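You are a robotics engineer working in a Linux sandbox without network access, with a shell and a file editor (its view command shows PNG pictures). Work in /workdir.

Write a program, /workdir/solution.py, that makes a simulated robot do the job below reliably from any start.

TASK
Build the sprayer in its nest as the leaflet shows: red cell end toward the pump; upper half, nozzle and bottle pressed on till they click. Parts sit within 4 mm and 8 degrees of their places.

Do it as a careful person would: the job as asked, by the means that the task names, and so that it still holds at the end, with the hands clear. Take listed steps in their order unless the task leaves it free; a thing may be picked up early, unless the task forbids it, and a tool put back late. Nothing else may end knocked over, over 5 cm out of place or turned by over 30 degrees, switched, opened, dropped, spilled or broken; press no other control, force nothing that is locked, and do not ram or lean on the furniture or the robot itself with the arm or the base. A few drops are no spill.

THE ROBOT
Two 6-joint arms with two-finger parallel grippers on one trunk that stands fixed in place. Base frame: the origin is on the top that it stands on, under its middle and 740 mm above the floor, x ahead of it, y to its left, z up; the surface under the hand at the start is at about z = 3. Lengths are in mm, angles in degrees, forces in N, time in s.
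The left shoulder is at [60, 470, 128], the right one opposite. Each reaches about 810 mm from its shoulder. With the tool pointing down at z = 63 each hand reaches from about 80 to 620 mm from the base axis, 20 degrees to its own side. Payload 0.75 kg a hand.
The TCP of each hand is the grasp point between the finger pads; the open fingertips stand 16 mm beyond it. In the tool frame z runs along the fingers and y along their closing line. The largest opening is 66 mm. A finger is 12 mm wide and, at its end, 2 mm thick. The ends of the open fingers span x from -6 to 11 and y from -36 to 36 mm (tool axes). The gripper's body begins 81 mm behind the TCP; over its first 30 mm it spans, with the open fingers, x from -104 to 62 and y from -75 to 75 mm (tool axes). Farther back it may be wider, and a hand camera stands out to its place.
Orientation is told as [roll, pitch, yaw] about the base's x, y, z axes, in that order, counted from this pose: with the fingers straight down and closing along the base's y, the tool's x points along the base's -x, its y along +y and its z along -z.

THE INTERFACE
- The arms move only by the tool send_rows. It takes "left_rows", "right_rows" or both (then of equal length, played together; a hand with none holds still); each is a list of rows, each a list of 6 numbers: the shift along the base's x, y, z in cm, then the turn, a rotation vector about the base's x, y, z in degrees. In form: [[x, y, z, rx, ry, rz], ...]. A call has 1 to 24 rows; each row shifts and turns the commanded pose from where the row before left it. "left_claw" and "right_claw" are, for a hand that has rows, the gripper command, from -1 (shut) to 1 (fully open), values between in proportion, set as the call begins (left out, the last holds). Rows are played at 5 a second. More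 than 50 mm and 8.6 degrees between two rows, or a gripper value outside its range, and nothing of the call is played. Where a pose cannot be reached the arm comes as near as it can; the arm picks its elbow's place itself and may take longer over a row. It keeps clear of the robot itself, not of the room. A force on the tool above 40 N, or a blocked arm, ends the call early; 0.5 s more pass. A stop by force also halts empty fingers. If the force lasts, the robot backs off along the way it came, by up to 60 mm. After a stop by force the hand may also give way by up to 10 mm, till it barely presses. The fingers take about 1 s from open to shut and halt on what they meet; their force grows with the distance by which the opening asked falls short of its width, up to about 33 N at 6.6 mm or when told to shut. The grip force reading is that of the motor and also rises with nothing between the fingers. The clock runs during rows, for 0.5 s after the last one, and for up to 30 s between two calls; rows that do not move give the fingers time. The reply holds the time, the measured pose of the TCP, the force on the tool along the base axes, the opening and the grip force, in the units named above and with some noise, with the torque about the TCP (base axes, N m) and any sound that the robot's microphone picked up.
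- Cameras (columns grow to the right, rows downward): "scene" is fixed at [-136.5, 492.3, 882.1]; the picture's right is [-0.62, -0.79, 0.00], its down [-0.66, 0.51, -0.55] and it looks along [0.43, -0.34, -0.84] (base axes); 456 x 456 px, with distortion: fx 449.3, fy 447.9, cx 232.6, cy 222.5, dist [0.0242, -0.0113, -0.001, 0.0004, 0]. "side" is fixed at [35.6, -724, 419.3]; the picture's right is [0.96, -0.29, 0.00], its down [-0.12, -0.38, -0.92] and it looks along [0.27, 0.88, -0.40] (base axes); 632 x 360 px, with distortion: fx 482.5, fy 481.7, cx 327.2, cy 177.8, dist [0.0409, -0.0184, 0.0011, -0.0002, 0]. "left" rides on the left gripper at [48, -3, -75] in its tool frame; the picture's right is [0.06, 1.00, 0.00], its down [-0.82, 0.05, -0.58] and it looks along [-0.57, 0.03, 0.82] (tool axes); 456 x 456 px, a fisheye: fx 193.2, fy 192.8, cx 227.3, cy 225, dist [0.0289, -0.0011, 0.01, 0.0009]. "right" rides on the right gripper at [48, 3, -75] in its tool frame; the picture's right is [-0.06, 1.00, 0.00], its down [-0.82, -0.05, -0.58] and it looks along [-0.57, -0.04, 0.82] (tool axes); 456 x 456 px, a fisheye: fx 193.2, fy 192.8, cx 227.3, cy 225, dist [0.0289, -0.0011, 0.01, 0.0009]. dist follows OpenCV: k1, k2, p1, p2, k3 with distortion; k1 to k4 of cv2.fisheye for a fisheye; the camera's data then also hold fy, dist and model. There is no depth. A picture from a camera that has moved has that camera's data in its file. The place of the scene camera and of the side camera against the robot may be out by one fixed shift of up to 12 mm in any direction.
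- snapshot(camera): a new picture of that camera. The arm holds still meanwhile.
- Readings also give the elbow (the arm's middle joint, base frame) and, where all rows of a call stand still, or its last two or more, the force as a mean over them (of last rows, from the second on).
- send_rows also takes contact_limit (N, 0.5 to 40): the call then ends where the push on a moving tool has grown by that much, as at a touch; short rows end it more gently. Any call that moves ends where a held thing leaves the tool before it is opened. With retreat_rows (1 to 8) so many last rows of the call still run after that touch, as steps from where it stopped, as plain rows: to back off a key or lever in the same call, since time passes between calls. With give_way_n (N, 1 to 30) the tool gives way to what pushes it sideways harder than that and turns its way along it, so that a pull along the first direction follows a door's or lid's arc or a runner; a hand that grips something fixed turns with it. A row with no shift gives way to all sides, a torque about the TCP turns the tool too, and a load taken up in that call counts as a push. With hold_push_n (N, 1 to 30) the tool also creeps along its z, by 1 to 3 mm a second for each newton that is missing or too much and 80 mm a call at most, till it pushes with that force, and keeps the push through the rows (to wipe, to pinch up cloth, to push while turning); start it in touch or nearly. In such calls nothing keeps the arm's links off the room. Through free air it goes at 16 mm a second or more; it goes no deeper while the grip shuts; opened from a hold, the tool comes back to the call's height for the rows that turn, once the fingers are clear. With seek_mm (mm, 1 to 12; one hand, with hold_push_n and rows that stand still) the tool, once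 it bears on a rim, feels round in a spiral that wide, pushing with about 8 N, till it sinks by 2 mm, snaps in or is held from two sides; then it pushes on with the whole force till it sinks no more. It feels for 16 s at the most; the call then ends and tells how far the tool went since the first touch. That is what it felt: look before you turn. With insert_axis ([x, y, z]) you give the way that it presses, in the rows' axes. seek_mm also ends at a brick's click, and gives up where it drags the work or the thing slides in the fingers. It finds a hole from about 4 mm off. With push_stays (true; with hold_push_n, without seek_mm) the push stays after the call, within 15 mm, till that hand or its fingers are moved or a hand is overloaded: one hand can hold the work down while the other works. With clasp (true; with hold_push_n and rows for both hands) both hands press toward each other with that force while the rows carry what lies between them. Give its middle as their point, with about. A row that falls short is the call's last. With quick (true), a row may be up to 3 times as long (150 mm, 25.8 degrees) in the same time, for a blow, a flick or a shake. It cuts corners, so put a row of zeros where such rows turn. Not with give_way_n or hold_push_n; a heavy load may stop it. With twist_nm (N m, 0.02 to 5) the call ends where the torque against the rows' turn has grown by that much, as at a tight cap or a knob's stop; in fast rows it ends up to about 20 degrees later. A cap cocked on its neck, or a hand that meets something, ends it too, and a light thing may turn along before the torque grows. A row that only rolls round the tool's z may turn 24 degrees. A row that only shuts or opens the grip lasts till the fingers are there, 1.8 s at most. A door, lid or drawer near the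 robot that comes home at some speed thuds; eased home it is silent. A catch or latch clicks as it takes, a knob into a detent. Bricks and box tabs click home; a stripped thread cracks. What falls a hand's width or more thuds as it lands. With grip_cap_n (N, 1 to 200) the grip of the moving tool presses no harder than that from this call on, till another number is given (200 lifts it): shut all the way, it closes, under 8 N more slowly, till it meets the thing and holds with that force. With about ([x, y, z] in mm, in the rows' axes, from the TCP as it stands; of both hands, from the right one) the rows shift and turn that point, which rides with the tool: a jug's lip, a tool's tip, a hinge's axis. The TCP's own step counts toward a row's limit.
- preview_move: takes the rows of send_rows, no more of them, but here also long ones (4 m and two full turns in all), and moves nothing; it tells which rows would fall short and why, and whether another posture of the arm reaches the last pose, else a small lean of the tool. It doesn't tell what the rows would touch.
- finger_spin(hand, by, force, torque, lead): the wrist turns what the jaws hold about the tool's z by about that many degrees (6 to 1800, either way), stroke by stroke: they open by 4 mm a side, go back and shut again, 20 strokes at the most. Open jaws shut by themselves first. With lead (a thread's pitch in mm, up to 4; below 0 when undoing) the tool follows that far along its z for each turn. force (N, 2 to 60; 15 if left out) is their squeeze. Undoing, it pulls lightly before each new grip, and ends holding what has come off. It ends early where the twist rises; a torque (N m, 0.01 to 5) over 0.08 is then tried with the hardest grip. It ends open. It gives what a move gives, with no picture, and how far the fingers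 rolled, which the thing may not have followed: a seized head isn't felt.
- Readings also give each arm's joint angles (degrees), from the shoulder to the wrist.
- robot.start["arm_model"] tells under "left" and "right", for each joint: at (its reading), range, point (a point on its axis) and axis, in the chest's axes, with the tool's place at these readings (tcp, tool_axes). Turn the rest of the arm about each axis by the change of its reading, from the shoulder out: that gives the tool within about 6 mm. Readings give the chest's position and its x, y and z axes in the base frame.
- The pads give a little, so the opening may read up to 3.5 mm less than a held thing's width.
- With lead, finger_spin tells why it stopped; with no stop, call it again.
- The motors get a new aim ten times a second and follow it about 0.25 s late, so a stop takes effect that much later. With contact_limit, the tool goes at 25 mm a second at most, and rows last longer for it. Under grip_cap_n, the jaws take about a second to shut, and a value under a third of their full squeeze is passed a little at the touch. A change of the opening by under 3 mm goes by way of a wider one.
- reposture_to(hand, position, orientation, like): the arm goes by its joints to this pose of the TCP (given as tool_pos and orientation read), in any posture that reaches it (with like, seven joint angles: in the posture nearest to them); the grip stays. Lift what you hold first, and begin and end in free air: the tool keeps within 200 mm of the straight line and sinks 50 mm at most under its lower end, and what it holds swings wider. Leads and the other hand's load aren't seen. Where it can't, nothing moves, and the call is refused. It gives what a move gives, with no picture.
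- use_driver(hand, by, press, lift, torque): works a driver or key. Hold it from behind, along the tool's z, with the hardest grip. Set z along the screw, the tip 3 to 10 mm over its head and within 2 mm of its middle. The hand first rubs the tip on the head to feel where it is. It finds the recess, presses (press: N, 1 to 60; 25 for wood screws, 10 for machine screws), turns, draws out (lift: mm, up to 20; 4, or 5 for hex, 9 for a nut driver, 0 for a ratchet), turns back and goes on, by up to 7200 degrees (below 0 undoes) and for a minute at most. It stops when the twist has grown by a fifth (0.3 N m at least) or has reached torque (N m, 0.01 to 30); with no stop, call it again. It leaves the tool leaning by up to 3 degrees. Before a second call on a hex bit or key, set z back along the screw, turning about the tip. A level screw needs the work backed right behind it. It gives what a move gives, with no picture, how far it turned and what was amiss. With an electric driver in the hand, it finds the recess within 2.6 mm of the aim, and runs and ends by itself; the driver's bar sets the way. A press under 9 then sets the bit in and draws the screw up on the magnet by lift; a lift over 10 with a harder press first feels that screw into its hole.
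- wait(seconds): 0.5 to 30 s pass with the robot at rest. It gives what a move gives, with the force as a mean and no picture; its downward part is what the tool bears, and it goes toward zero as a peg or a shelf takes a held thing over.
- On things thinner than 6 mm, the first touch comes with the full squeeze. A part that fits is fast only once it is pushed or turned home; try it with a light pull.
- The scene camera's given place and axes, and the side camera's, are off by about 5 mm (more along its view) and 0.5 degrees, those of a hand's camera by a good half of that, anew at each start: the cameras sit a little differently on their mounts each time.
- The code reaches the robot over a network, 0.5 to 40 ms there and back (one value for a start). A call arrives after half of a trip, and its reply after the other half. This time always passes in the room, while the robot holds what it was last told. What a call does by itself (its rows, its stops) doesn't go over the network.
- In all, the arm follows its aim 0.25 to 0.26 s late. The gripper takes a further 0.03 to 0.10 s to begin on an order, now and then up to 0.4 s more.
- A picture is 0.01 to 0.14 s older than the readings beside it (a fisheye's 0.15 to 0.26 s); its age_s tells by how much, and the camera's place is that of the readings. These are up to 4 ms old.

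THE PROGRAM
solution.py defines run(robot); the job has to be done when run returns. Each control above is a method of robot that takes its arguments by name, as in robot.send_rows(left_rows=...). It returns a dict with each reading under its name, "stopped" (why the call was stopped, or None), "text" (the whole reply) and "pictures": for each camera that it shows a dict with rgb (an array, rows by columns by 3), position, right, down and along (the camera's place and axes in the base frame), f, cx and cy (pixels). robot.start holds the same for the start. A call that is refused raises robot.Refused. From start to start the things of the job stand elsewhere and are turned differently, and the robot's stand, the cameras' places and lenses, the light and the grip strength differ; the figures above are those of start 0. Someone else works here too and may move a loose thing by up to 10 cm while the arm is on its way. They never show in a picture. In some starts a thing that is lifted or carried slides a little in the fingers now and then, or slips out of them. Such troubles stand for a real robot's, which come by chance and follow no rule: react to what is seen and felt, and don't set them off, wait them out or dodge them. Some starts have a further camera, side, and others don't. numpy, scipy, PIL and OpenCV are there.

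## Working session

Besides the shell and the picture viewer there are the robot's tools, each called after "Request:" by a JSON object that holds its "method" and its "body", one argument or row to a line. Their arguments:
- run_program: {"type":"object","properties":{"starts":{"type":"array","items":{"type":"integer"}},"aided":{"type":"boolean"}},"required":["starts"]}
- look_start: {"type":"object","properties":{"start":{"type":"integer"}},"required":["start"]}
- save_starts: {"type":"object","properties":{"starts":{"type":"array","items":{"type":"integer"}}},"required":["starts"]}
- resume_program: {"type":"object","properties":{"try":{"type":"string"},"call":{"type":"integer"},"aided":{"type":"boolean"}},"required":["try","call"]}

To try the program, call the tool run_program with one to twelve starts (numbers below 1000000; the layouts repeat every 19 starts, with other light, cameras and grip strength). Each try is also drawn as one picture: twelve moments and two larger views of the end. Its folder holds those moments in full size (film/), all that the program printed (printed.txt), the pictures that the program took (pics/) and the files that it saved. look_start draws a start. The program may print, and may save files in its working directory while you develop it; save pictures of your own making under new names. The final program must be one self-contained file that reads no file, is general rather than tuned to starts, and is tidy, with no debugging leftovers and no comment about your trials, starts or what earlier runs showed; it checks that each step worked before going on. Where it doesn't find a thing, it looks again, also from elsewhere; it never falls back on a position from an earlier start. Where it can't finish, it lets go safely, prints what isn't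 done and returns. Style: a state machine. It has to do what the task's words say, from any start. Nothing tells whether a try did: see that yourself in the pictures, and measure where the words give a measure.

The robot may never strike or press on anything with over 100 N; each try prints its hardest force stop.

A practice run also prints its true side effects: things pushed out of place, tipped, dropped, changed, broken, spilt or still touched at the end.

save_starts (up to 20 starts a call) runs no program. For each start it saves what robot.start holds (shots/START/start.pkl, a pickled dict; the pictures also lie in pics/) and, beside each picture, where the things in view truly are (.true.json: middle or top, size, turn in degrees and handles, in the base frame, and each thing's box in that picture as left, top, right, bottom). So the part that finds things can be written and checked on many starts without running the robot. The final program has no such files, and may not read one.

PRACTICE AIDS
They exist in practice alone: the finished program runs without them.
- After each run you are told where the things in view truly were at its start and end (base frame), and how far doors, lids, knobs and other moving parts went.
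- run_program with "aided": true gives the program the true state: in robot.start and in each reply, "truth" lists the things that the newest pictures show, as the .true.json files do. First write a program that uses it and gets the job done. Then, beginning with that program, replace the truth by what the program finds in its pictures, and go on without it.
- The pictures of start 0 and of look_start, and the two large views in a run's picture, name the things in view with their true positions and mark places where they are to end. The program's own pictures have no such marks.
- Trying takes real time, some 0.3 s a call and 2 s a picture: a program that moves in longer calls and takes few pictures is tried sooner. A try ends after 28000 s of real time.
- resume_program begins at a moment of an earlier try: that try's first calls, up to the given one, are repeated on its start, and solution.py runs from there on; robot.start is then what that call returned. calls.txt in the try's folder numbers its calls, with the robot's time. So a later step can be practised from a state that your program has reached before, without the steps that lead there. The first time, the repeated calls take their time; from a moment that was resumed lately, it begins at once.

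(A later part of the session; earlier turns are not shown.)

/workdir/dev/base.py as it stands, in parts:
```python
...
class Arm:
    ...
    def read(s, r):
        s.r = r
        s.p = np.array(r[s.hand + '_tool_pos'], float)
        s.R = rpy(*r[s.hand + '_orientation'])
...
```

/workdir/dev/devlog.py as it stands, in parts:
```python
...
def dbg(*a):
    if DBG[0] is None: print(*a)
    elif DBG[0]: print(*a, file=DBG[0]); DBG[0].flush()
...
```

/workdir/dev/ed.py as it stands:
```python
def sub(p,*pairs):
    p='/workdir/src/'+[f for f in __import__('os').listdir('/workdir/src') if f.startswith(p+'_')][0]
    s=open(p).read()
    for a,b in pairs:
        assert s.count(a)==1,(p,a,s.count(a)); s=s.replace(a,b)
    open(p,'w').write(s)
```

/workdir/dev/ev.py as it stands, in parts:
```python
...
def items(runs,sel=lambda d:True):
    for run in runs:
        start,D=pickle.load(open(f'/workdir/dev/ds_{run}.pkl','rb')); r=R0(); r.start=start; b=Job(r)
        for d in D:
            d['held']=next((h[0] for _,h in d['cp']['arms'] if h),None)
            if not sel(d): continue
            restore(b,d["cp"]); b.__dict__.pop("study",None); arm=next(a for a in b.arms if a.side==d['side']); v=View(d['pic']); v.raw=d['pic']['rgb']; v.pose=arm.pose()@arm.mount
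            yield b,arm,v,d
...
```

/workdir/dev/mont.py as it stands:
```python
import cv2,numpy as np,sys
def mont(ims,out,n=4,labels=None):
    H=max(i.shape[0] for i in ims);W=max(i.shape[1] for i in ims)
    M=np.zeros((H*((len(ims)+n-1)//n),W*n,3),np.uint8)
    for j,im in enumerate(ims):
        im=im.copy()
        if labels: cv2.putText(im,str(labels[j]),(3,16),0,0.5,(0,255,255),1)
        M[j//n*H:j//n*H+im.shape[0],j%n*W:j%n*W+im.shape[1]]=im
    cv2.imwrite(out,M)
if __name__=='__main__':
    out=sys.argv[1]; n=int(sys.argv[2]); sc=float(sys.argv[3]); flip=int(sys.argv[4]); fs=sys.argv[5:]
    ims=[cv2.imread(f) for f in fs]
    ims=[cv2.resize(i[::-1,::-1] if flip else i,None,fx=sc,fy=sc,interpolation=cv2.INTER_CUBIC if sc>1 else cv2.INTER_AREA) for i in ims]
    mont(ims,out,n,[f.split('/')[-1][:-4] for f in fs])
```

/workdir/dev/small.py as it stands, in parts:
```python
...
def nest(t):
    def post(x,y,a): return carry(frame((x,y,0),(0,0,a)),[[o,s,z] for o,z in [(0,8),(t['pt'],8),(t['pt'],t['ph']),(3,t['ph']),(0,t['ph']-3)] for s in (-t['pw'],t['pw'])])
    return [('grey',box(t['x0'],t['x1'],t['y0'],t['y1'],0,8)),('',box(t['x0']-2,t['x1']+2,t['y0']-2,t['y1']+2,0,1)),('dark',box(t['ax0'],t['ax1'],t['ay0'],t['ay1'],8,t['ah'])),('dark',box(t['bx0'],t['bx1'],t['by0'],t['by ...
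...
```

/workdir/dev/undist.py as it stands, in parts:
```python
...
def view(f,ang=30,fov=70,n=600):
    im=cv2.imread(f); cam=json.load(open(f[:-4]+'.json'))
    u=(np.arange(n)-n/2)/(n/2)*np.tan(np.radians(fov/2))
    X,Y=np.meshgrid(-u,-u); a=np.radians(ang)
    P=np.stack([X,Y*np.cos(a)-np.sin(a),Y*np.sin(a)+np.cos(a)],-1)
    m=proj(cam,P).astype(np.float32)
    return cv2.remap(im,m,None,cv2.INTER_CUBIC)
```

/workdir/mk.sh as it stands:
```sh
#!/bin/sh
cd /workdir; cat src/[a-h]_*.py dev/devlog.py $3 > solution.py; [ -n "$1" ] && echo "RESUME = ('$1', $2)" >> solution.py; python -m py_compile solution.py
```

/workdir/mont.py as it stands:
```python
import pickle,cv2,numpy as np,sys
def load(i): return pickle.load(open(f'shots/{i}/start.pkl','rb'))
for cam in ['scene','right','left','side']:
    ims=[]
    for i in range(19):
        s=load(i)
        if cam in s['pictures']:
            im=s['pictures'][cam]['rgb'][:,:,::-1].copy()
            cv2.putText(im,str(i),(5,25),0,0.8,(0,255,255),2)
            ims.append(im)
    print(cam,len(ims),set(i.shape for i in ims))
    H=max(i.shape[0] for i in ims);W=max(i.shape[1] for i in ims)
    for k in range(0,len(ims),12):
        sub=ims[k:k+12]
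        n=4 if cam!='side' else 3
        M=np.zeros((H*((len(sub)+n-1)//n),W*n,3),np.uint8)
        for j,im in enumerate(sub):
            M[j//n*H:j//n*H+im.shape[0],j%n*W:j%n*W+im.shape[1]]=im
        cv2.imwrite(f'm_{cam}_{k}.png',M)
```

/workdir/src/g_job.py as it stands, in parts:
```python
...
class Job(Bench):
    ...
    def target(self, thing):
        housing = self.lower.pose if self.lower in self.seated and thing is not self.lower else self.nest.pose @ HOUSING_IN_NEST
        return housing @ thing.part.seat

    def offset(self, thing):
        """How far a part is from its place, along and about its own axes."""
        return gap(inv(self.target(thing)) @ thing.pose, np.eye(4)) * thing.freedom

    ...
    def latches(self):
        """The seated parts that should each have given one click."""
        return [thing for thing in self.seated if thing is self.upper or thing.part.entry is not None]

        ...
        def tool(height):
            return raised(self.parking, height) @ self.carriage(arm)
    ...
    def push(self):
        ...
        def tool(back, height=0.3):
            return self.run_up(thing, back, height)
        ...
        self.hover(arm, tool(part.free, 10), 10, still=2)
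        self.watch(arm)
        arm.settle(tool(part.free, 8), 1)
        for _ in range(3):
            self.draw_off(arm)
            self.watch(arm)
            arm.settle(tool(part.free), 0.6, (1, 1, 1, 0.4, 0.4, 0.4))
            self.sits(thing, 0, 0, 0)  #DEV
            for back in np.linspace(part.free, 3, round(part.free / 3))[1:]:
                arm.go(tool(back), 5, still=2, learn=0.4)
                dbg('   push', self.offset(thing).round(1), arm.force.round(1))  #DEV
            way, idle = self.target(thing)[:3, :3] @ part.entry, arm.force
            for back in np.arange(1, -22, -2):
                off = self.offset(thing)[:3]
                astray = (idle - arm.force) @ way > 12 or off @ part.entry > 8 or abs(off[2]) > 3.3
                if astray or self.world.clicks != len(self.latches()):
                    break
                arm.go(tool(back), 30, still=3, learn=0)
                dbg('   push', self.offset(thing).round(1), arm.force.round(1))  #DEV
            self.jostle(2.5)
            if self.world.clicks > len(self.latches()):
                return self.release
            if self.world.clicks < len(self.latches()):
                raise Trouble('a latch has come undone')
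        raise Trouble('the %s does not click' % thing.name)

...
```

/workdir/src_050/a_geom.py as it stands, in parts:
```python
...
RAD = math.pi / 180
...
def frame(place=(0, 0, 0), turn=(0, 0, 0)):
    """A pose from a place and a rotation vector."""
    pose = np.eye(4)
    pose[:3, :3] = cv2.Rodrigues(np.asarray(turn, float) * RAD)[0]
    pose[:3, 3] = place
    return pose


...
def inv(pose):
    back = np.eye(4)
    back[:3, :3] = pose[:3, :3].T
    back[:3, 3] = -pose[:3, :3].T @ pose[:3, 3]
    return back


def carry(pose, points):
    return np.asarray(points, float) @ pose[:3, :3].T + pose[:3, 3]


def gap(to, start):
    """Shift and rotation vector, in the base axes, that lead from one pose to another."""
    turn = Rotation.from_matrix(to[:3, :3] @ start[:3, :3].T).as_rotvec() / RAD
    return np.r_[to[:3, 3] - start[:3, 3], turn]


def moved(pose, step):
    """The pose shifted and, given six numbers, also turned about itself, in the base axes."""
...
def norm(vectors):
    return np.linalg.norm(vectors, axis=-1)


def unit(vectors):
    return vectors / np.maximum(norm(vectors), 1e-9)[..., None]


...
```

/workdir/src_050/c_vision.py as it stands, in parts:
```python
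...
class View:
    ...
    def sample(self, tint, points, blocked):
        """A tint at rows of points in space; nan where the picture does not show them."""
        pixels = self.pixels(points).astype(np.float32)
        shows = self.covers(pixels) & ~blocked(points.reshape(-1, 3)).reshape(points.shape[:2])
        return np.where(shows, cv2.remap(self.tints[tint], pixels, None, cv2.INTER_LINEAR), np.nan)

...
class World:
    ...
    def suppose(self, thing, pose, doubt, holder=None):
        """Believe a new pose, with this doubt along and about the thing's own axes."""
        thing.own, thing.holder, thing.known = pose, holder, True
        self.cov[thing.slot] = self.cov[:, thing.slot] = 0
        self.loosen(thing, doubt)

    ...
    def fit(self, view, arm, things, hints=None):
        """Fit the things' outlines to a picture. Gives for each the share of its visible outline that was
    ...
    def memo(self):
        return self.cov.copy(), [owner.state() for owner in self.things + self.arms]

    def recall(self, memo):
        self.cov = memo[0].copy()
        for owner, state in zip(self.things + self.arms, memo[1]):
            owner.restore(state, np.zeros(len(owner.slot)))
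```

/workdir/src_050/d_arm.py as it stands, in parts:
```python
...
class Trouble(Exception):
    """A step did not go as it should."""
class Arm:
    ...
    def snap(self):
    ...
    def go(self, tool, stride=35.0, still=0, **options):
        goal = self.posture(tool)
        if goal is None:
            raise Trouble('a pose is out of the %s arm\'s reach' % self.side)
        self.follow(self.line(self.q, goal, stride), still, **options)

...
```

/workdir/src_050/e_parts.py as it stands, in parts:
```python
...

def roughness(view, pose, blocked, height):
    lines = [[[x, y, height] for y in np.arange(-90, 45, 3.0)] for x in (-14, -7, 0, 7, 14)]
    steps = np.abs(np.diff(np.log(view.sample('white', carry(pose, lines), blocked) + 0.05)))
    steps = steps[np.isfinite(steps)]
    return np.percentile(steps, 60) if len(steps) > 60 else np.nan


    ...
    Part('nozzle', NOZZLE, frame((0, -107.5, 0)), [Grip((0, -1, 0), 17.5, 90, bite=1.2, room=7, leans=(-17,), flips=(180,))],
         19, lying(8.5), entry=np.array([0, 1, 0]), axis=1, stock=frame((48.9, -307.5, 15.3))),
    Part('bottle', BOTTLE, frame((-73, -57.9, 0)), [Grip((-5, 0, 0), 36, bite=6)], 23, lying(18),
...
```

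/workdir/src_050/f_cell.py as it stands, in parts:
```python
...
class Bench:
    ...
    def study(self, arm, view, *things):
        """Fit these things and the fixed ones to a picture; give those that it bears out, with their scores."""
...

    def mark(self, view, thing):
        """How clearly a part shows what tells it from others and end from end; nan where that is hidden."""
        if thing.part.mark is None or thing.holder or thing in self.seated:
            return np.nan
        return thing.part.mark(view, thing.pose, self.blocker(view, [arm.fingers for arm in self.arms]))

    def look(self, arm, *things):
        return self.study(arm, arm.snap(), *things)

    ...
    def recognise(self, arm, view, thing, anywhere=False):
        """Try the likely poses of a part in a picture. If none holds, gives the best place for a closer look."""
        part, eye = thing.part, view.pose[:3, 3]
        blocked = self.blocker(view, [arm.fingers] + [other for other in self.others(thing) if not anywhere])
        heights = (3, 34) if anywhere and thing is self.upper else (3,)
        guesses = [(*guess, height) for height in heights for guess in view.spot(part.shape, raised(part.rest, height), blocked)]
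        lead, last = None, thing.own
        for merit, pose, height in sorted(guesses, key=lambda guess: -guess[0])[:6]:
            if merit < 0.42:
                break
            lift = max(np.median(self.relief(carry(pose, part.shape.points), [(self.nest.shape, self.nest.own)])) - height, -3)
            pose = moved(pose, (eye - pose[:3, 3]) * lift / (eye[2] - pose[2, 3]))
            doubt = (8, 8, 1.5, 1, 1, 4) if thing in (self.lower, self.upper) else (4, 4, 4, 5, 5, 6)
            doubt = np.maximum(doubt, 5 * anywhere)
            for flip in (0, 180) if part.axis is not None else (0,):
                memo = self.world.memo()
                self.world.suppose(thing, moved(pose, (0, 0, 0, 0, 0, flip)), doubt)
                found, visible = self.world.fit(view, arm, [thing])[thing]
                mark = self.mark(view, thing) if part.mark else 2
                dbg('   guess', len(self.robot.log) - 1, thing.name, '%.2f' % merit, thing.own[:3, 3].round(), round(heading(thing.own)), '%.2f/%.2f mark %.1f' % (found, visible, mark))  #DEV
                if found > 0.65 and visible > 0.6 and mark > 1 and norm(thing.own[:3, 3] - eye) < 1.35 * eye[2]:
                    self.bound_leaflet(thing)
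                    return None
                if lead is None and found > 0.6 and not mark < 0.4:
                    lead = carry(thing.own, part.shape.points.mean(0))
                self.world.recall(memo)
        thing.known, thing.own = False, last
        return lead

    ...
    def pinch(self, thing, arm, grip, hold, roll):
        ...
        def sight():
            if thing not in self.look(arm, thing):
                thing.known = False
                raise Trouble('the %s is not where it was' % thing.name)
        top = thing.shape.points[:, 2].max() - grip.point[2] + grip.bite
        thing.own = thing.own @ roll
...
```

View /workdir/v.png

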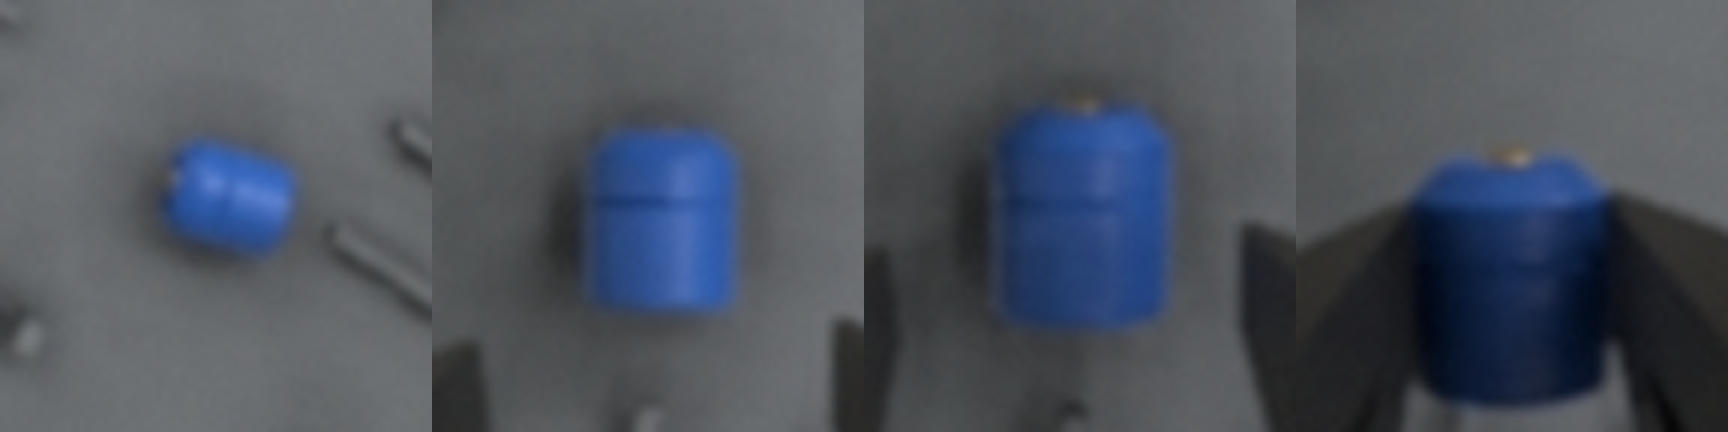

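```bash
cd /workdir; cat dev/use.py dev/ev.py dev/dataset.py | cut -c1-220
```

```text
import sys,pickle,glob,os
sys.path.insert(0,'/workdir/dev')
for f in sorted(glob.glob('/workdir/src/[a-h]_*.py')): exec(compile(open(f).read(),f,'exec'))
from mont import mont
np.set_printoptions(precision=2,suppress=True,linewidth=180)
class Fake:
    def __init__(s,start): s.start=start
def marks(view,sc=2,crop=(0,350,0,456),g=1.0,raw=None):
    im=cv2.resize(np.clip((view.rgb if raw is None else raw)[:,:,::-1]*g,0,255).astype(np.uint8),None,fx=sc,fy=sc,interpolation=cv2.INTER_CUBIC)
    for px,m in getattr(view,'marks',[]):
        for (x,y),e in zip((px+.5)*sc-.5,m):
            cv2.circle(im,(int(round(x)),int(round(y))),1,(0,255,0) if abs(e)<1 else (0,0,255),-1)
    return np.ascontiguousarray(im[int(crop[0]*sc):int(crop[1]*sc),int(crop[2]*sc):int(crop[3]*sc)][::-1,::-1])
def session(*runs):
    out=[]
    for run in runs:
        d=glob.glob(f'/workdir/runs/{run:03d}_*')[0]; L=pickle.load(open(d+'/log.pkl','rb'))
        for tag,side,i,pose,mount,op in pickle.load(open(d+'/shots.pkl','rb')):
            p=L[i][2]['pictures'][side]; v=View(p); v.raw=p['rgb']; v.pose=pose; v.prior=pose.copy(); v.tag=tag; v.id=f'{run}.{i}'; v.mount=mount; v.opening=op; out.append(v)
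    return out
def crop(v,centre,half,size=300,g=1.0,up=(0,0,1),fn=None):
    """perspective crop looking at centre, half = mm"""
    eye=v.pose[:3,3]; d=unit(np.asarray(centre,float)-eye); up=np.array(up,float)
    if abs(d@up)>0.95: up=np.array([1.,0,0])
    r=unit(np.cross(d,up)); u=np.cross(r,d); s=(np.arange(size)+.5)/size*2*half-half
    P=np.asarray(centre,float)+s[None,:,None]*r-s[:,None,None]*u
    im=cv2.remap(v.raw,v.pixels(P).astype(np.float32),None,cv2.INTER_CUBIC); im=np.ascontiguousarray(np.clip(im[:,:,::-1]*g,0,255).astype(np.uint8))
    if fn is not None:
        Q=fn(v)-eye; Q=Q/(Q@d)[:,None]*norm(centre-eye)
        for x,y in np.c_[Q@r+half,half-Q@u]*size/2/half-.5:
            if 0<=x<size-1 and 0<=y<size-1: im[int(round(y)),int(round(x))]=(0,0,255)
    return im
def ortho(v,F,x0,x1,y0,y1,res,g=1.0):
    xs=x1-(np.arange(int((x1-x0)*res))+.5)/res; ys=y1-(np.arange(int((y1-y0)*res))+.5)/res
    X,Y=np.meshgrid(xs,ys,indexing='ij'); P=carry(F,np.stack([X,Y,0*X],-1))
    return np.clip(cv2.remap(v.raw,v.pixels(P).astype(np.float32),None,cv2.INTER_CUBIC)*g,0,255).astype(np.uint8)
from vis0 import grid
exec(open('/workdir/dev/use.py').read()); exec(open('/workdir/dev/devlog.py').read())
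DBG[0]=False
def study(): pass
class R0:
    log=[0]; Refused=KeyError
    def note(s,v): pass
def items(runs,sel=lambda d:True):
    for run in runs:
        start,D=pickle.load(open(f'/workdir/dev/ds_{run}.pkl','rb')); r=R0(); r.start=start; b=Job(r)
        for d in D:
            d['held']=next((h[0] for _,h in d['cp']['arms'] if h),None)
            if not sel(d): continue
            restore(b,d["cp"]); b.__dict__.pop("study",None); arm=next(a for a in b.arms if a.side==d['side']); v=View(d['pic']); v.raw=d['pic']['rgb']; v.pose=arm.pose()@arm.mount
            yield b,arm,v,d
RUNS=[f'044_start{s}' for s in (30,31,33,34,35,36,37)]
"""replay a run with the same source; dump the world before each study"""
exec(open('/workdir/dev/use.py').read()); exec(open('/workdir/dev/devlog.py').read())
class Tape:
    Refused=KeyError
    def __init__(s,L): s.L=L; s.start=L[0][2]; s.i=0
    def __getattr__(s,name):
        def f(**kw):
            s.i+=1; assert s.L[s.i][0]==name,(s.i,name); return s.L[s.i][2]
        return f
DBG[0]=False
run_=sys.argv[1]; L=pickle.load(open(glob.glob(f'/workdir/runs/{run_}*')[0]+'/log.pkl','rb'))
R=Log(Tape(L)); b=Job(R); out=[]; old=b.study
def study(arm,view,*things):
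    i=len(R.log)-1; keep=R.cps.get(i); checkpoint(b,'choose'); cp=R.cps.pop(i)
    out.append(dict(run=run_,i=i,cp=cp,side=arm.side,pic=R.log[i][2]['pictures'][arm.side],things=[t.name for t in things],truth=R.truth()))
    return old(arm,view,*things)
b.study=study
try: b.run()
except Exception as e: print('stopped',repr(e))
print(run_,len(out),R._r.i,len(L)); pickle.dump((L[0][2],out),open(f'/workdir/dev/ds_{run_}.pkl','wb'))
```

```bash
cd /workdir; sed -i "s#glob.glob('/workdir/src/\[a-h\]_\*.py')#glob.glob('/workdir/'+os.environ.get('SRC','src')+'/[a-h]_*.py')#" dev/use.py; head -3 dev/use.py; df -h /workdir | tail -1; du -sh runs dev; ls dev/*.pkl | wc -l
time (ls -d runs/050_* | sed 's#runs/##' | SRC=src_050 OMP_NUM_THREADS=1 OPENBLAS_NUM_THREADS=1 xargs -P 2 -n 1 python dev/dataset.py)
```

```text
import sys,pickle,glob,os
sys.path.insert(0,'/workdir/dev')
for f in sorted(glob.glob('/workdir/'+os.environ.get('SRC','src')+'/[a-h]_*.py')): exec(compile(open(f).read(),f,'exec'))
/dev/vda        252G   12G   70G  15% /
8.6G	runs
1.8G	dev
32
The sprayer is built.
050_start64 96 484 485
Setback: the pump is not where it was
Setback: the upper half has not clicked
The sprayer is built.
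050_start61 117 661 662
Setback: the pump is not where it was
The sprayer is built.
050_start68 112 546 547
Setback: the lower half does not lie in the fingers as it should
Setback: the lower half does not lie in the fingers as it should
Setback: the lower half does not lie in the fingers as it should
Setback: the upper half does not lie in the fingers as it should
Setback: the left arm was stopped: stopped in row 1 (left hand): the held thing left the tool; the commanded pose is now the measured one
The sprayer is built.
050_start66 112 602 603
Setback: the upper half is not where it was
The sprayer is built.
050_start72 97 493 494
Setback: the upper half is not where it was
The sprayer is built.
050_start73 90 446 447
Setback: the cell is not where it was
Setback: the muzzle plate does not lie in its seat
Setback: the nozzle is not where it was
Setback: the nozzle does not click
Setback: the nozzle does not click
Setback: the nozzle does not click
Setback: the nozzle does not click
Setback: the nozzle does not click
Setback: the nozzle does not click
Setback: the nozzle does not click
Setback: the nozzle does not click
Not done: nozzle, bottle
050_start74 144 1121 1122
The sprayer is built.
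050_start75 93 447 448
The sprayer is built.
050_start76 90 468 469
Setback: the lower half has swung in the fingers
The sprayer is built.
050_start71 113 577 578
The sprayer is built.
050_start77 101 546 547
The sprayer is built.
050_start78 103 544 545
real	6m26.086s
user	12m24.483s
sys	0m5.462s
```

```bash
cd /workdir; cat > /tmp/e.py <<'EOF'
exec(open('dev/ed.py').read())
sub('e',('''def roughness(''','''def pointed_end(view, pose, blocked):
    """The blue of the nozzle's flanks lies farther toward its open end than that of its middle."""
    y, side = np.arange(-18, 18.1, 0.5), unit(np.cross(carry(inv(pose), view.pose[:3, 3]), (0, 1, 0)))
    level = view.sample('blue', carry(pose, [np.outer(y, (0, 1, 0)) + side * out for out in (-6.8, 6.8, -2, 2)]), blocked)
    blue = np.clip(level - 0.4, 1e-6, 0.3)
    return (blue @ y / blue.sum(1)) @ [1, 1, -1, -1] / 0.6


def roughness('''),
("stock=frame((48.9, -307.5, 15.3))),","stock=frame((48.9, -307.5, 15.3)), mark=pointed_end),"))
EOF
python /tmp/e.py; cat > /tmp/t.py <<'EOF'
exec(open('/workdir/dev/ev.py').read())
runs=['050_start%d'%s for s in (61,64,66,68,71,72,73,74,75,76,77,78)]
for b,arm,v,d in items(runs,lambda d:(d['held']!='nozzle') and d['side']=='right'):
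    N=b.things['nozzle']
    if N in b.seated: continue
    T=d['truth'].get('spray nozzle'); 
    if not T: continue
    b.world.fit(v,arm,[b.nest])
    pose=frame(np.array(T['centre'])-[0,0,0],(0,0,T['yaw']))
    pose=moved(pose,b.nest.own[:3,3]*[1,1,0]-[round((b.nest.own[0,3]-285)/50)*50+285,round((b.nest.own[1,3]+20)/50)*50-20,0])
    eye=v.pose[:3,3]-pose[:3,3]
    if norm(eye)>1.35*v.pose[2,3] or (v.pose[2,3]<100 and 'nozzle' not in d['things']): continue
    out=[]; memo=b.world.memo()
    for flip in (0,180):
        b.world.recall(memo); b.world.suppose(N,moved(pose,(0,0,0,0,0,flip)),(3,3,2,4,4,5)); s=b.world.fit(v,arm,[N])[N]
        out.append('%.2f/%.2f mark %5.1f'%(*s,b.mark(v,N)))
    if s[1]>.6: print(d['run'],d['i'],'dist %3.0f along %3.0f'%(norm(eye),math.asin(unit(eye)@pose[:3,1])/RAD),' | '.join(out),d['things'])
EOF
python /tmp/t.py
```

```text
050_start61 172 dist 188 along  15 1.00/1.00 mark   2.4 | 0.85/1.00 mark  -2.4 ['collar']
050_start61 174 dist 167 along  14 1.00/1.00 mark   nan | 0.82/1.00 mark   nan ['collar']
050_start61 180 dist 179 along  12 1.00/1.00 mark   2.1 | 0.83/1.00 mark  -2.1 ['collar']
050_start61 552 dist 134 along   1 1.00/1.00 mark   6.1 | 0.80/1.00 mark  -5.9 ['nozzle']
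050_start61 554 dist 112 along   5 1.00/1.00 mark   6.3 | 0.73/1.00 mark  -6.3 ['nozzle']
050_start64 162 dist 188 along  21 1.00/1.00 mark   2.0 | 0.81/1.00 mark  -1.9 ['collar']
050_start64 164 dist 170 along  20 1.00/1.00 mark   1.6 | 0.80/1.00 mark  -1.6 ['collar']
050_start64 170 dist 181 along  17 1.00/1.00 mark   2.1 | 0.79/1.00 mark  -2.1 ['collar']
050_start64 375 dist 129 along   1 1.00/1.00 mark   1.6 | 0.83/1.00 mark  -1.6 ['nozzle']
050_start64 377 dist 106 along   5 0.99/1.00 mark   3.2 | 0.74/1.00 mark  -3.2 ['nozzle']
050_start66 214 dist 183 along   7 1.00/1.00 mark   2.5 | 0.80/1.00 mark  -2.6 ['collar']
050_start66 216 dist 162 along   8 0.97/0.83 mark   nan | 0.83/0.83 mark   nan ['collar']
050_start66 223 dist 175 along   7 1.00/1.00 mark   nan | 0.75/1.00 mark   nan ['collar']
050_start66 495 dist 144 along   1 0.98/1.00 mark   1.7 | 0.80/1.00 mark  -1.7 ['nozzle']
050_start66 497 dist 118 along   5 0.95/1.00 mark   3.0 | 0.77/1.00 mark  -2.9 ['nozzle']
050_start68 135 dist 247 along  29 0.95/1.00 mark   nan | 1.00/1.00 mark   nan []
050_start68 141 dist 178 along -35 0.95/1.00 mark  -7.6 | 0.87/1.00 mark   7.7 []
050_start68 143 dist 188 along -43 1.00/1.00 mark -12.5 | 1.00/1.00 mark  13.2 ['pump']
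050_start68 175 dist 173 along   8 1.00/1.00 mark   2.7 | 0.82/1.00 mark  -2.7 ['collar']
050_start68 184 dist 168 along   8 1.00/1.00 mark   nan | 0.78/1.00 mark   nan ['collar']
050_start68 446 dist 136 along   1 1.00/1.00 mark   2.2 | 0.86/1.00 mark  -2.2 ['nozzle']
050_start68 448 dist 109 along   6 0.96/1.00 mark   3.3 | 0.73/1.00 mark  -3.3 ['nozzle']
050_start71 22 dist 242 along  28 0.95/1.00 mark   nan | 0.95/1.00 mark  -1.4 []
050_start71 34 dist 288 along  -5 1.00/1.00 mark  -0.2 | 1.00/1.00 mark   0.2 []
050_start71 61 dist 253 along -19 1.00/1.00 mark  -1.5 | 1.00/1.00 mark   1.6 []
050_start71 225 dist 174 along   9 1.00/1.00 mark   nan | 0.78/1.00 mark   nan ['collar']
050_start71 233 dist 167 along   7 1.00/1.00 mark   nan | 0.83/0.91 mark   nan ['collar']
050_start71 468 dist 128 along   1 1.00/1.00 mark   2.3 | 0.81/1.00 mark  -2.3 ['nozzle']
050_start71 470 dist 104 along   5 1.00/1.00 mark   3.4 | 0.77/1.00 mark  -3.4 ['nozzle']
050_start72 22 dist 238 along  28 0.98/1.00 mark   nan | 0.97/1.00 mark  -1.4 []
050_start72 34 dist 285 along  -6 1.00/1.00 mark  -0.3 | 1.00/1.00 mark   0.3 []
050_start72 175 dist 178 along   7 1.00/1.00 mark   nan | 0.86/1.00 mark   nan ['collar']
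050_start72 177 dist 159 along   8 0.96/0.64 mark   nan | 0.74/0.64 mark   nan ['collar']
050_start72 183 dist 171 along   7 1.00/1.00 mark   nan | 0.80/1.00 mark   nan ['collar']
050_start72 399 dist 132 along   1 1.00/1.00 mark   1.9 | 0.82/1.00 mark  -1.9 ['nozzle']
050_start72 401 dist 108 along   4 1.00/1.00 mark   2.3 | 0.77/1.00 mark  -2.4 ['nozzle']
050_start73 49 dist 242 along  29 1.00/0.89 mark   nan | 0.97/0.92 mark   nan []
050_start73 134 dist 132 along  12 0.99/1.00 mark   2.7 | 0.77/1.00 mark  -2.6 ['pump']
050_start73 136 dist 110 along  15 0.90/1.00 mark   nan | 0.75/1.00 mark  -1.8 ['pump']
050_start73 143 dist 130 along  11 0.98/1.00 mark   2.6 | 0.76/1.00 mark  -2.6 ['pump']
050_start73 167 dist 172 along   7 1.00/1.00 mark   2.7 | 0.76/1.00 mark  -2.6 ['collar']
050_start73 174 dist 166 along   8 1.00/1.00 mark   nan | 0.76/1.00 mark   nan ['collar']
050_start73 377 dist 135 along   1 1.00/1.00 mark   1.4 | 0.84/1.00 mark  -1.3 ['nozzle']
050_start73 379 dist 110 along   4 1.00/1.00 mark   3.0 | 0.76/1.00 mark  -2.9 ['nozzle']
050_start74 184 dist 175 along   6 1.00/1.00 mark   2.5 | 0.84/1.00 mark  -2.5 ['collar']
050_start74 186 dist 156 along   7 1.00/0.84 mark   nan | 0.78/0.82 mark   nan ['collar']
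050_start74 193 dist 171 along   6 1.00/1.00 mark   nan | 0.84/1.00 mark  -2.5 ['collar']
050_start74 494 dist 144 along -20 0.88/1.00 mark  -2.0 | 0.81/1.00 mark   2.0 ['nozzle']
050_start74 501 dist 218 along -15 0.94/1.00 mark  -1.3 | 1.00/1.00 mark   1.4 []
050_start74 503 dist 138 along  -2 1.00/1.00 mark   1.4 | 0.87/1.00 mark  -1.5 ['nozzle']
050_start74 505 dist 116 along -10 1.00/1.00 mark   0.1 | 0.81/1.00 mark  -0.1 ['nozzle']
050_start74 664 dist 137 along  -1 0.98/1.00 mark   1.8 | 0.86/1.00 mark  -1.9 ['nozzle']
050_start74 666 dist 112 along  -6 0.99/1.00 mark   1.0 | 0.76/0.92 mark  -1.0 ['nozzle']
050_start74 886 dist 139 along  -2 1.00/1.00 mark   2.1 | 0.79/1.00 mark  -2.1 ['nozzle']
050_start74 888 dist 110 along  -5 1.00/1.00 mark   1.1 | 0.77/0.91 mark  -1.1 ['nozzle']
050_start75 28 dist 245 along  29 0.98/0.94 mark   0.7 | 0.98/1.00 mark  -0.6 []
050_start75 46 dist 286 along  -4 1.00/1.00 mark   0.3 | 1.00/1.00 mark  -0.3 []
050_start75 51 dist 235 along -23 0.91/1.00 mark  -3.0 | 0.85/1.00 mark   3.0 []
050_start75 120 dist 174 along -25 0.91/1.00 mark  -3.8 | 0.82/1.00 mark   3.8 ['pump']
050_start75 122 dist 156 along -28 0.98/1.00 mark  -3.7 | 0.81/1.00 mark   3.5 ['pump']
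050_start75 128 dist 175 along -25 0.91/1.00 mark  -4.2 | 0.77/1.00 mark   4.1 ['pump']
050_start75 152 dist 180 along   7 1.00/1.00 mark   3.3 | 0.86/1.00 mark  -3.3 ['collar']
050_start75 154 dist 160 along   9 0.98/0.73 mark   nan | 0.71/0.73 mark   nan ['collar']
050_start75 162 dist 173 along   7 1.00/1.00 mark   nan | 0.78/1.00 mark   nan ['collar']
050_start75 244 dist 158 along  42 0.98/0.95 mark   nan | 0.98/1.00 mark   nan ['switch panel']
050_start75 355 dist 138 along   1 1.00/1.00 mark   2.4 | 0.79/1.00 mark  -2.2 ['nozzle']
050_start75 357 dist 116 along   5 1.00/1.00 mark   3.3 | 0.77/1.00 mark  -3.1 ['nozzle']
050_start76 148 dist 178 along   5 1.00/1.00 mark   2.3 | 0.76/1.00 mark  -2.4 ['collar']
050_start76 150 dist 158 along   7 1.00/0.89 mark   nan | 0.82/0.91 mark   nan ['collar']
050_start76 157 dist 174 along   5 1.00/1.00 mark   2.8 | 0.82/1.00 mark  -2.8 ['collar']
050_start76 367 dist 140 along   1 0.99/1.00 mark   1.9 | 0.84/1.00 mark  -1.7 ['nozzle']
050_start76 369 dist 117 along   6 0.98/1.00 mark   3.6 | 0.78/1.00 mark  -3.5 ['nozzle']
050_start77 22 dist 245 along  28 1.00/1.00 mark   1.1 | 1.00/1.00 mark  -1.2 []
050_start77 137 dist 179 along   7 1.00/1.00 mark   3.0 | 0.77/1.00 mark  -3.0 ['collar']
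050_start77 146 dist 167 along   8 1.00/1.00 mark   nan | 0.81/1.00 mark   nan ['collar']
050_start77 467 dist 133 along   1 0.98/1.00 mark   2.4 | 0.80/1.00 mark  -2.4 ['nozzle']
050_start77 469 dist 109 along   5 1.00/1.00 mark   4.0 | 0.77/1.00 mark  -4.0 ['nozzle']
050_start78 210 dist 174 along   8 0.98/1.00 mark   nan | 0.81/1.00 mark   nan ['collar']
050_start78 212 dist 153 along   9 0.93/0.67 mark   nan | 0.78/0.61 mark   nan ['collar']
050_start78 220 dist 166 along   7 0.98/1.00 mark   nan | 0.85/0.94 mark   nan ['collar']
050_start78 437 dist 131 along   0 1.00/1.00 mark   2.1 | 0.80/1.00 mark  -2.0 ['nozzle']
050_start78 439 dist 107 along   5 0.99/1.00 mark   3.7 | 0.75/1.00 mark  -3.6 ['nozzle']
```

```bash
cd /workdir; cp src_050/e_parts.py src/e_parts.py; cat > /tmp/t.py <<'EOF'
import pickle,glob,numpy as np
for d in sorted(glob.glob('runs/04[4-9]_*')+glob.glob('runs/05*_*')):
    try: L=pickle.load(open(d+'/log.pkl','rb'))
    except Exception: continue
    last={}; tool={}
    for i,(n,kw,r) in enumerate(L):
        for s in ('left','right'):
            if s+'_tool_pos' in r: tool[s]=(np.array(r[s+'_tool_pos']),r[s+'_opening'])
        for t in r.get('truth',[]):
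            c=np.array(t['centre']); o=last.get(t['name'])
            near=min(np.linalg.norm(c-p) for p,_ in tool.values())
            if o is not None and np.linalg.norm(c-o[0])>15 and c[2]<26 and o[0][2]<26 and o[2]>25 and i-o[3]<30 and near>45: print(d[5:],i,t['name'][:14],o[0],o[1],'->',c,t['yaw'],'dist %.0f turn %.0f'%(np.linalg.norm(c-o[0]),(t['yaw']-o[1]+180)%360-180))
            last[t['name']]=(c,t['yaw'],near,i)
EOF
python /tmp/t.py
```

```text
Traceback (most recent call last):
  File "/tmp/t.py", line 13, in <module>
    last[t['name']]=(c,t['yaw'],near,i)
                       ~^^^^^^^
KeyError: 'yaw'
```

```bash
cd /workdir; sed -i "s/            c=np.array(t\['centre'\])/            if 'yaw' not in t: continue\n            c=np.array(t['centre'])/" /tmp/t.py; python /tmp/t.py
```

```text
044_start36 377 upper housing  [527. 366.  10.] -89.0 -> [479. 428.  10.] -87.0 dist 78 turn 2
046_start38 126 purple battery [235. -17.  15.] -90.0 -> [236. -47.  15.] -90.0 dist 30 turn 0
046_start42 154 sprayer pump [  85. -137.   12.] -90.0 -> [  18. -127.   12.] 176.0 dist 68 turn -94
048_start53 374 spray nozzle [ 284. -277.   15.] 0.0 -> [ 292. -217.   15.] -24.0 dist 61 turn -24
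048_start55 167 sprayer pump [106. -54.  13.] -77.0 -> [ 28. -72.  12.] -77.0 dist 80 turn 0
048_start61 400 black-keyed sw [293.  72.  25.] 0.0 -> [299.  97.  12.] -3.0 dist 29 turn -3
049_start49 481 upper housing  [544. 236.  10.] 91.0 -> [572. 312.  10.] 89.0 dist 81 turn -2
049_start55 510 upper housing  [527. 366.  21.] -88.0 -> [512. 365.  10.] -89.0 dist 19 turn -1
049_start61 138 sprayer pump [  84. -136.   12.] -90.0 -> [ 55. -91.  13.] -90.0 dist 54 turn 0
049_start62 157 sprayer pump [285. -35.  20.] -90.0 -> [250. -23.  20.] -110.0 dist 37 turn -20
049_start62 159 sprayer pump [250. -23.  20.] -110.0 -> [114.   1.  12.] -97.0 dist 138 turn 13
050_start66 442 upper housing  [352. 406.  20.] -139.0 -> [343. 415.  10.] -138.0 dist 16 turn 1
050_start72 337 upper housing  [504. 313.  10.] 22.0 -> [513. 375.  11.] 24.0 dist 63 turn 2
050_start73 317 upper housing  [479. 363.  10.] 97.0 -> [504. 309.  10.] 97.0 dist 60 turn 0
050_start74 493 spray nozzle [ 384. -277.   15.] 0.0 -> [ 387. -223.   15.] 14.0 dist 54 turn 14
```

```bash
cd /workdir; cat > /tmp/e.py <<'EOF'
exec(open('dev/ed.py').read())
sub('f',('''            for flip in (0, 180) if part.axis is not None else (0,):
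''','''            flips = (0, 180) if pose[:3, 0] @ last[:3, 0] > 0 else (180, 0)
            for flip in flips if part.axis is not None else (0,):
'''),
('''            if thing not in self.look(arm, thing):
                thing.known = False
                raise Trouble('the %s is not where it was' % thing.name)
''','''            view = arm.snap()
            score = self.study(arm, view, thing).get(thing)
            if not score:
                thing.known = False
                raise Trouble('the %s is not where it was' % thing.name)
            if thing.part.entry is not None and self.reverse(arm, view, thing, score + 0.08):
                raise Trouble('the %s lies the other way round' % thing.name)
'''),
('''    def mark(self, view, thing):''','''    def reverse(self, arm, view, thing, enough):
        """Believe that a part lies end for end, if its outline then scores more than this."""
        memo = self.world.memo()
        self.world.suppose(thing, moved(thing.pose, (0, 0, 0, 0, 0, 180)), np.full(6, 2))
        if self.world.fit(view, arm, [thing])[thing][0] > enough:
            return True
        self.world.recall(memo)
        return False

    def mark(self, view, thing):'''))
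sub('g',('''            for back in np.linspace(part.free, 3, round(part.free / 3))[1:]:
                arm.go(tool(back), 5, still=2, learn=0.4)
                dbg('   push', self.offset(thing).round(1), arm.force.round(1))  #DEV
            way, idle = self.target(thing)[:3, :3] @ part.entry, arm.force
            for back in np.arange(1, -22, -2):
                off = self.offset(thing)[:3]
                astray = (idle - arm.force) @ way > 12 or off @ part.entry > 8 or abs(off[2]) > 3.3
                if astray or self.world.clicks != len(self.latches()):
                    break
                arm.go(tool(back), 30, still=3, learn=0)
                dbg('   push', self.offset(thing).round(1), arm.force.round(1))  #DEV
''','''            way, idle = self.target(thing)[:3, :3] @ part.entry, None
            for back in np.r_[np.linspace(part.free, 3, round(part.free / 3))[1:], 1:-22:-2]:
                arm.go(tool(back), 5, still=2 + int(back < 2), learn=0.4 * (back > 2))
                dbg('   push', self.offset(thing).round(1), arm.force.round(1))  #DEV
                idle, ahead = arm.force if idle is None else idle, self.offset(thing)[:3] @ part.entry
                aside = norm(np.cross(gap(tool(-ahead), arm.pose())[:3], way))
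                if (idle - arm.force) @ way > 13 or ahead > 8 or aside > 4.6 or self.world.clicks != len(self.latches()):
                    break
'''))
EOF
python /tmp/e.py; ./mk.sh; grep -n -A48 "^STATE close" runs/050_start61/dbg.txt | cut -c1-150 | head -110
```

```text
241:STATE close upper half call 304
242-   look 307 r nest 0.88/0.22 lower half 0.75/0.43 upper half 0.95/0.58
243-   look 310 r nest 0.89/0.19 lower half 0.65/0.27 upper half 0.92/0.53
244-   settle 1 [-1.   0.7 -0.6 -0.   0.1  0.1]
245-   look 313 r nest 0.98/0.21 lower half 0.69/0.27 upper half 0.99/0.53
246-   settle 8 [-0.4  0.4  1.4  0.2 -0.1 -0.2]
247-   touch 2.0 F -4.0 6.77 lag 1.4
248-   look 327 r nest 0.89/0.19 lower half 0.65/0.28 upper half 0.99/0.52
249-   offset upper half [ 0.9 -2.3  7.1 -1.2 -0.8  0.2] T [235, -17, 42] -90 2 [28, 56]
250-   look 330 r nest 0.97/0.17 lower half 0.50/0.26 upper half 0.94/0.51
251-   settle 0 [-0.8  0.2 -0.6  0.4  0.1  0.2]
252-   look 332 r nest 0.96/0.20 lower half 0.54/0.26 upper half 0.97/0.52
253-   settle 4 [ 0.6 -0.1  0.8 -0.3  0.2 -0. ]
254-   touch 2.9 F 2.2 11.56 lag 1.4
255-   look 342 r nest 0.96/0.20 lower half 0.43/0.20 upper half 0.98/0.52
256-   offset upper half [-1.7 -0.6  7.1 -1.3 -1.1 -0.3] T [233, -14, 41] -90 2 [28, 55]
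257-   look 345 r nest 0.93/0.19 lower half 0.52/0.21 upper half 0.99/0.52
258-   settle 0 [-0.6  0.1  1.  -0.2  0.1  0.6]
259-   look 347 r nest 0.97/0.19 lower half 0.40/0.21 upper half 0.95/0.51
260-   settle 4 [ 0.2 -0.6 -1.3 -0.1 -0.3  0. ]
261-   touch 5.6 F -1.5 9.52 lag 1.5
262-   look 359 r nest 0.96/0.21 lower half 0.44/0.20 upper half 0.95/0.52
263-   offset upper half [ 0.1 -0.1  6.5 -0.9 -1.2 -0. ] T [233, -14, 42] -90 2 [28, 56]
264-   look 362 r nest 0.98/0.18 lower half 0.59/0.21 upper half 0.99/0.56
265-   settle 0 [-0.7 -0.5 -0.4  0.4  0.1  0.2]
266-   look 364 r nest 0.98/0.18 lower half 0.45/0.21 upper half 1.00/0.49
267-   settle 2 [ 0.3  0.5 -0.  -0.3 -0.  -0. ]
268-   touch 4.0 F 1.6 10.86 lag 1.6
269-   look 373 r nest 0.96/0.20 lower half 0.43/0.23 upper half 0.94/0.51
270-   offset upper half [-0.1  0.4  6.5 -0.8 -1.1  0.1] T [233, -13, 42] -90 2 [27, 57]
271-STATE release upper half call 373
272-STATE check upper half call 377
273-STATE press upper half call 377
274-   look 382 l nest 0.72/0.18 lower half 0.53/0.57
275-   settle 0 [-0.5 -0.   0.1 -0.  -0.  -0. ]
276-   touch 6.1 F 2.5 20.28 lag 2.6
277-   look 399 r nest 1.00/0.16 lower half 0.65/0.39
278-   settle 2 [-0.5 -0.7  1.7 -0.4 -0.1  0.2]
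279-   touch 3.6 F -0.8 17.75 lag 2.0
280-   look 415 r nest 0.73/0.15 lower half 0.72/0.62
281-   settle 3 [-0.1 -0.3 -0.4 -0.5  0.1  0.1]
282-   touch 7.3 F 0.5 19.11 lag 2.3
283-   look 435 r nest 0.82/0.28 lower half 0.72/0.35
284-   settle 1 [-0.1  0.1 -0.2 -0.3  0.3  0.1]
285-   touch 8.2 F 1.9 17.91 lag 2.5
286-   look 451 r nest 0.78/0.16 lower half 0.68/0.53
287-   settle 2 [ 0.4 -0.5  1.5 -0.2  0.  -0.2]
288-   HEARD snap 1
289-   touch 6.1 F -2.3 18.34 lag 2.5
--
325:STATE close upper half call 511
326-   look 514 r nest 0.95/0.26 lower half 0.54/0.51 upper half 0.94/0.58
327-   widened lower half 0 [0.16 0.29] [0.91 0.36]
328-   look 517 r nest 0.96/0.22 lower half 0.91/0.36 upper half 0.98/0.56
329-   settle 2 [ 0.1 -0.7  1.9 -0.2 -0.6 -0. ]
330-   look 521 r nest 0.99/0.20 lower half 0.87/0.34 upper half 1.00/0.51
331-   settle 1 [ 0.1 -0.4 -0.5 -0.   0.   0.1]
332-   HEARD snap 1
333-   touch 6.4 F -2.1 7.07 lag 1.3
334-STATE release upper half call 529
335-STATE check upper half call 533
336-STATE press upper half call 533
337-   look 537 l nest 1.00/0.19 lower half 0.59/0.59
338-   settle 0 [-0.3  0.6  0.1 -0.2 -0.2  0.1]
339-   touch 7.0 F 2.3 19.87 lag 2.7
340-STATE choose upper half call 549
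341-STATE fetch nozzle call 549
342-   plan nozzle 4.1 right [ 0 -1  0] 7 lean 17 roll 0.0
343-   look 552 r nest 1.00/0.20 nozzle 1.00/1.00
344-   look 554 r nest 1.00/0.13 nozzle 1.00/1.00
345-   settle 2 [ 0.6  0.1  0.5  0.4 -0.3 -0.2]
346-   settle 0 [-0.3  1.  -0.4 -0.1 -0.1  0.3]
347-   gripped nozzle 16.6 [ 0.9 -1.1  0.5  0.3 -0.2 -0.4]
348-   look 561 r nest 1.00/0.16 nozzle 0.96/0.64
349-STATE push nozzle call 561
350-   look 563 r nest 0.99/0.31 lower half 0.51/0.41 nozzle 0.96/0.64
351-   widened lower half 0 [0.41 0.34] [0.76 0.34]
352-   look 565 r nest 0.97/0.29 lower half 0.76/0.34 nozzle 0.93/0.67
353-   settle 1 [ 0.5  0.6 -0.2 -1.6 -0.6 -0.4]
354-   look 568 r nest 0.93/0.26 lower half 0.71/0.33 nozzle 0.92/0.66
355-   settle 4 [ 0.4 -0.5 -0.1  0.8 -0.2 -0. ]
356-   offset nozzle [ -0.5 -18.7   0.3  -0.8   0.    0. ] T [295, -141, 29] 2 90 [19, 39]
357-   push [  0.6 -16.4   0.4  -0.2  -0.   -0.2] [-0.5 -1.   2.5]
358-   push [  1.  -12.1   0.6  -0.   -0.    0.1] [-2.7 -3.7  0.5]
359-   push [ 0.5 -9.6 -1.1 -0.1  0.   0.1] [-3.6 -5.3  0.5]
360-   push [ 0.5 -8.5 -0.8 -0.1  0.  -0.1] [-3.6 -6.2 -0.5]
361-   push [ 0.8 -6.3 -0.9 -0.3  0.  -0.1] [-5.5 -9.7  1.4]
362-   push [ 0.8 -5.3 -0.8 -0.4  0.  -0.1] [ -5.2 -10.4   2.8]
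363-   HEARD snap 2
364-   push [ 0.6 -2.  -0.8 -0.4  0.  -0.3] [-5.2 -9.6  1.5]
365-STATE release nozzle call 579
366-STATE check nozzle call 583
367-STATE choose nozzle call 583
368-STATE fetch bottle call 583
369-   plan bottle 3.5 right [-5  0  0] 9.0 lean 0 roll 0.0
370-   look 585 r nest 0.94/0.48 bottle 1.00/1.00
371-   look 587 r nest 0.91/0.46 bottle 1.00/1.00
372-   settle 0 [-0.1 -0.8 -1.8 -0.5 -0.1 -0.1]
373-   settle 2 [-1.3  0.9 -0.1  0.1  0.7  0.8]
```

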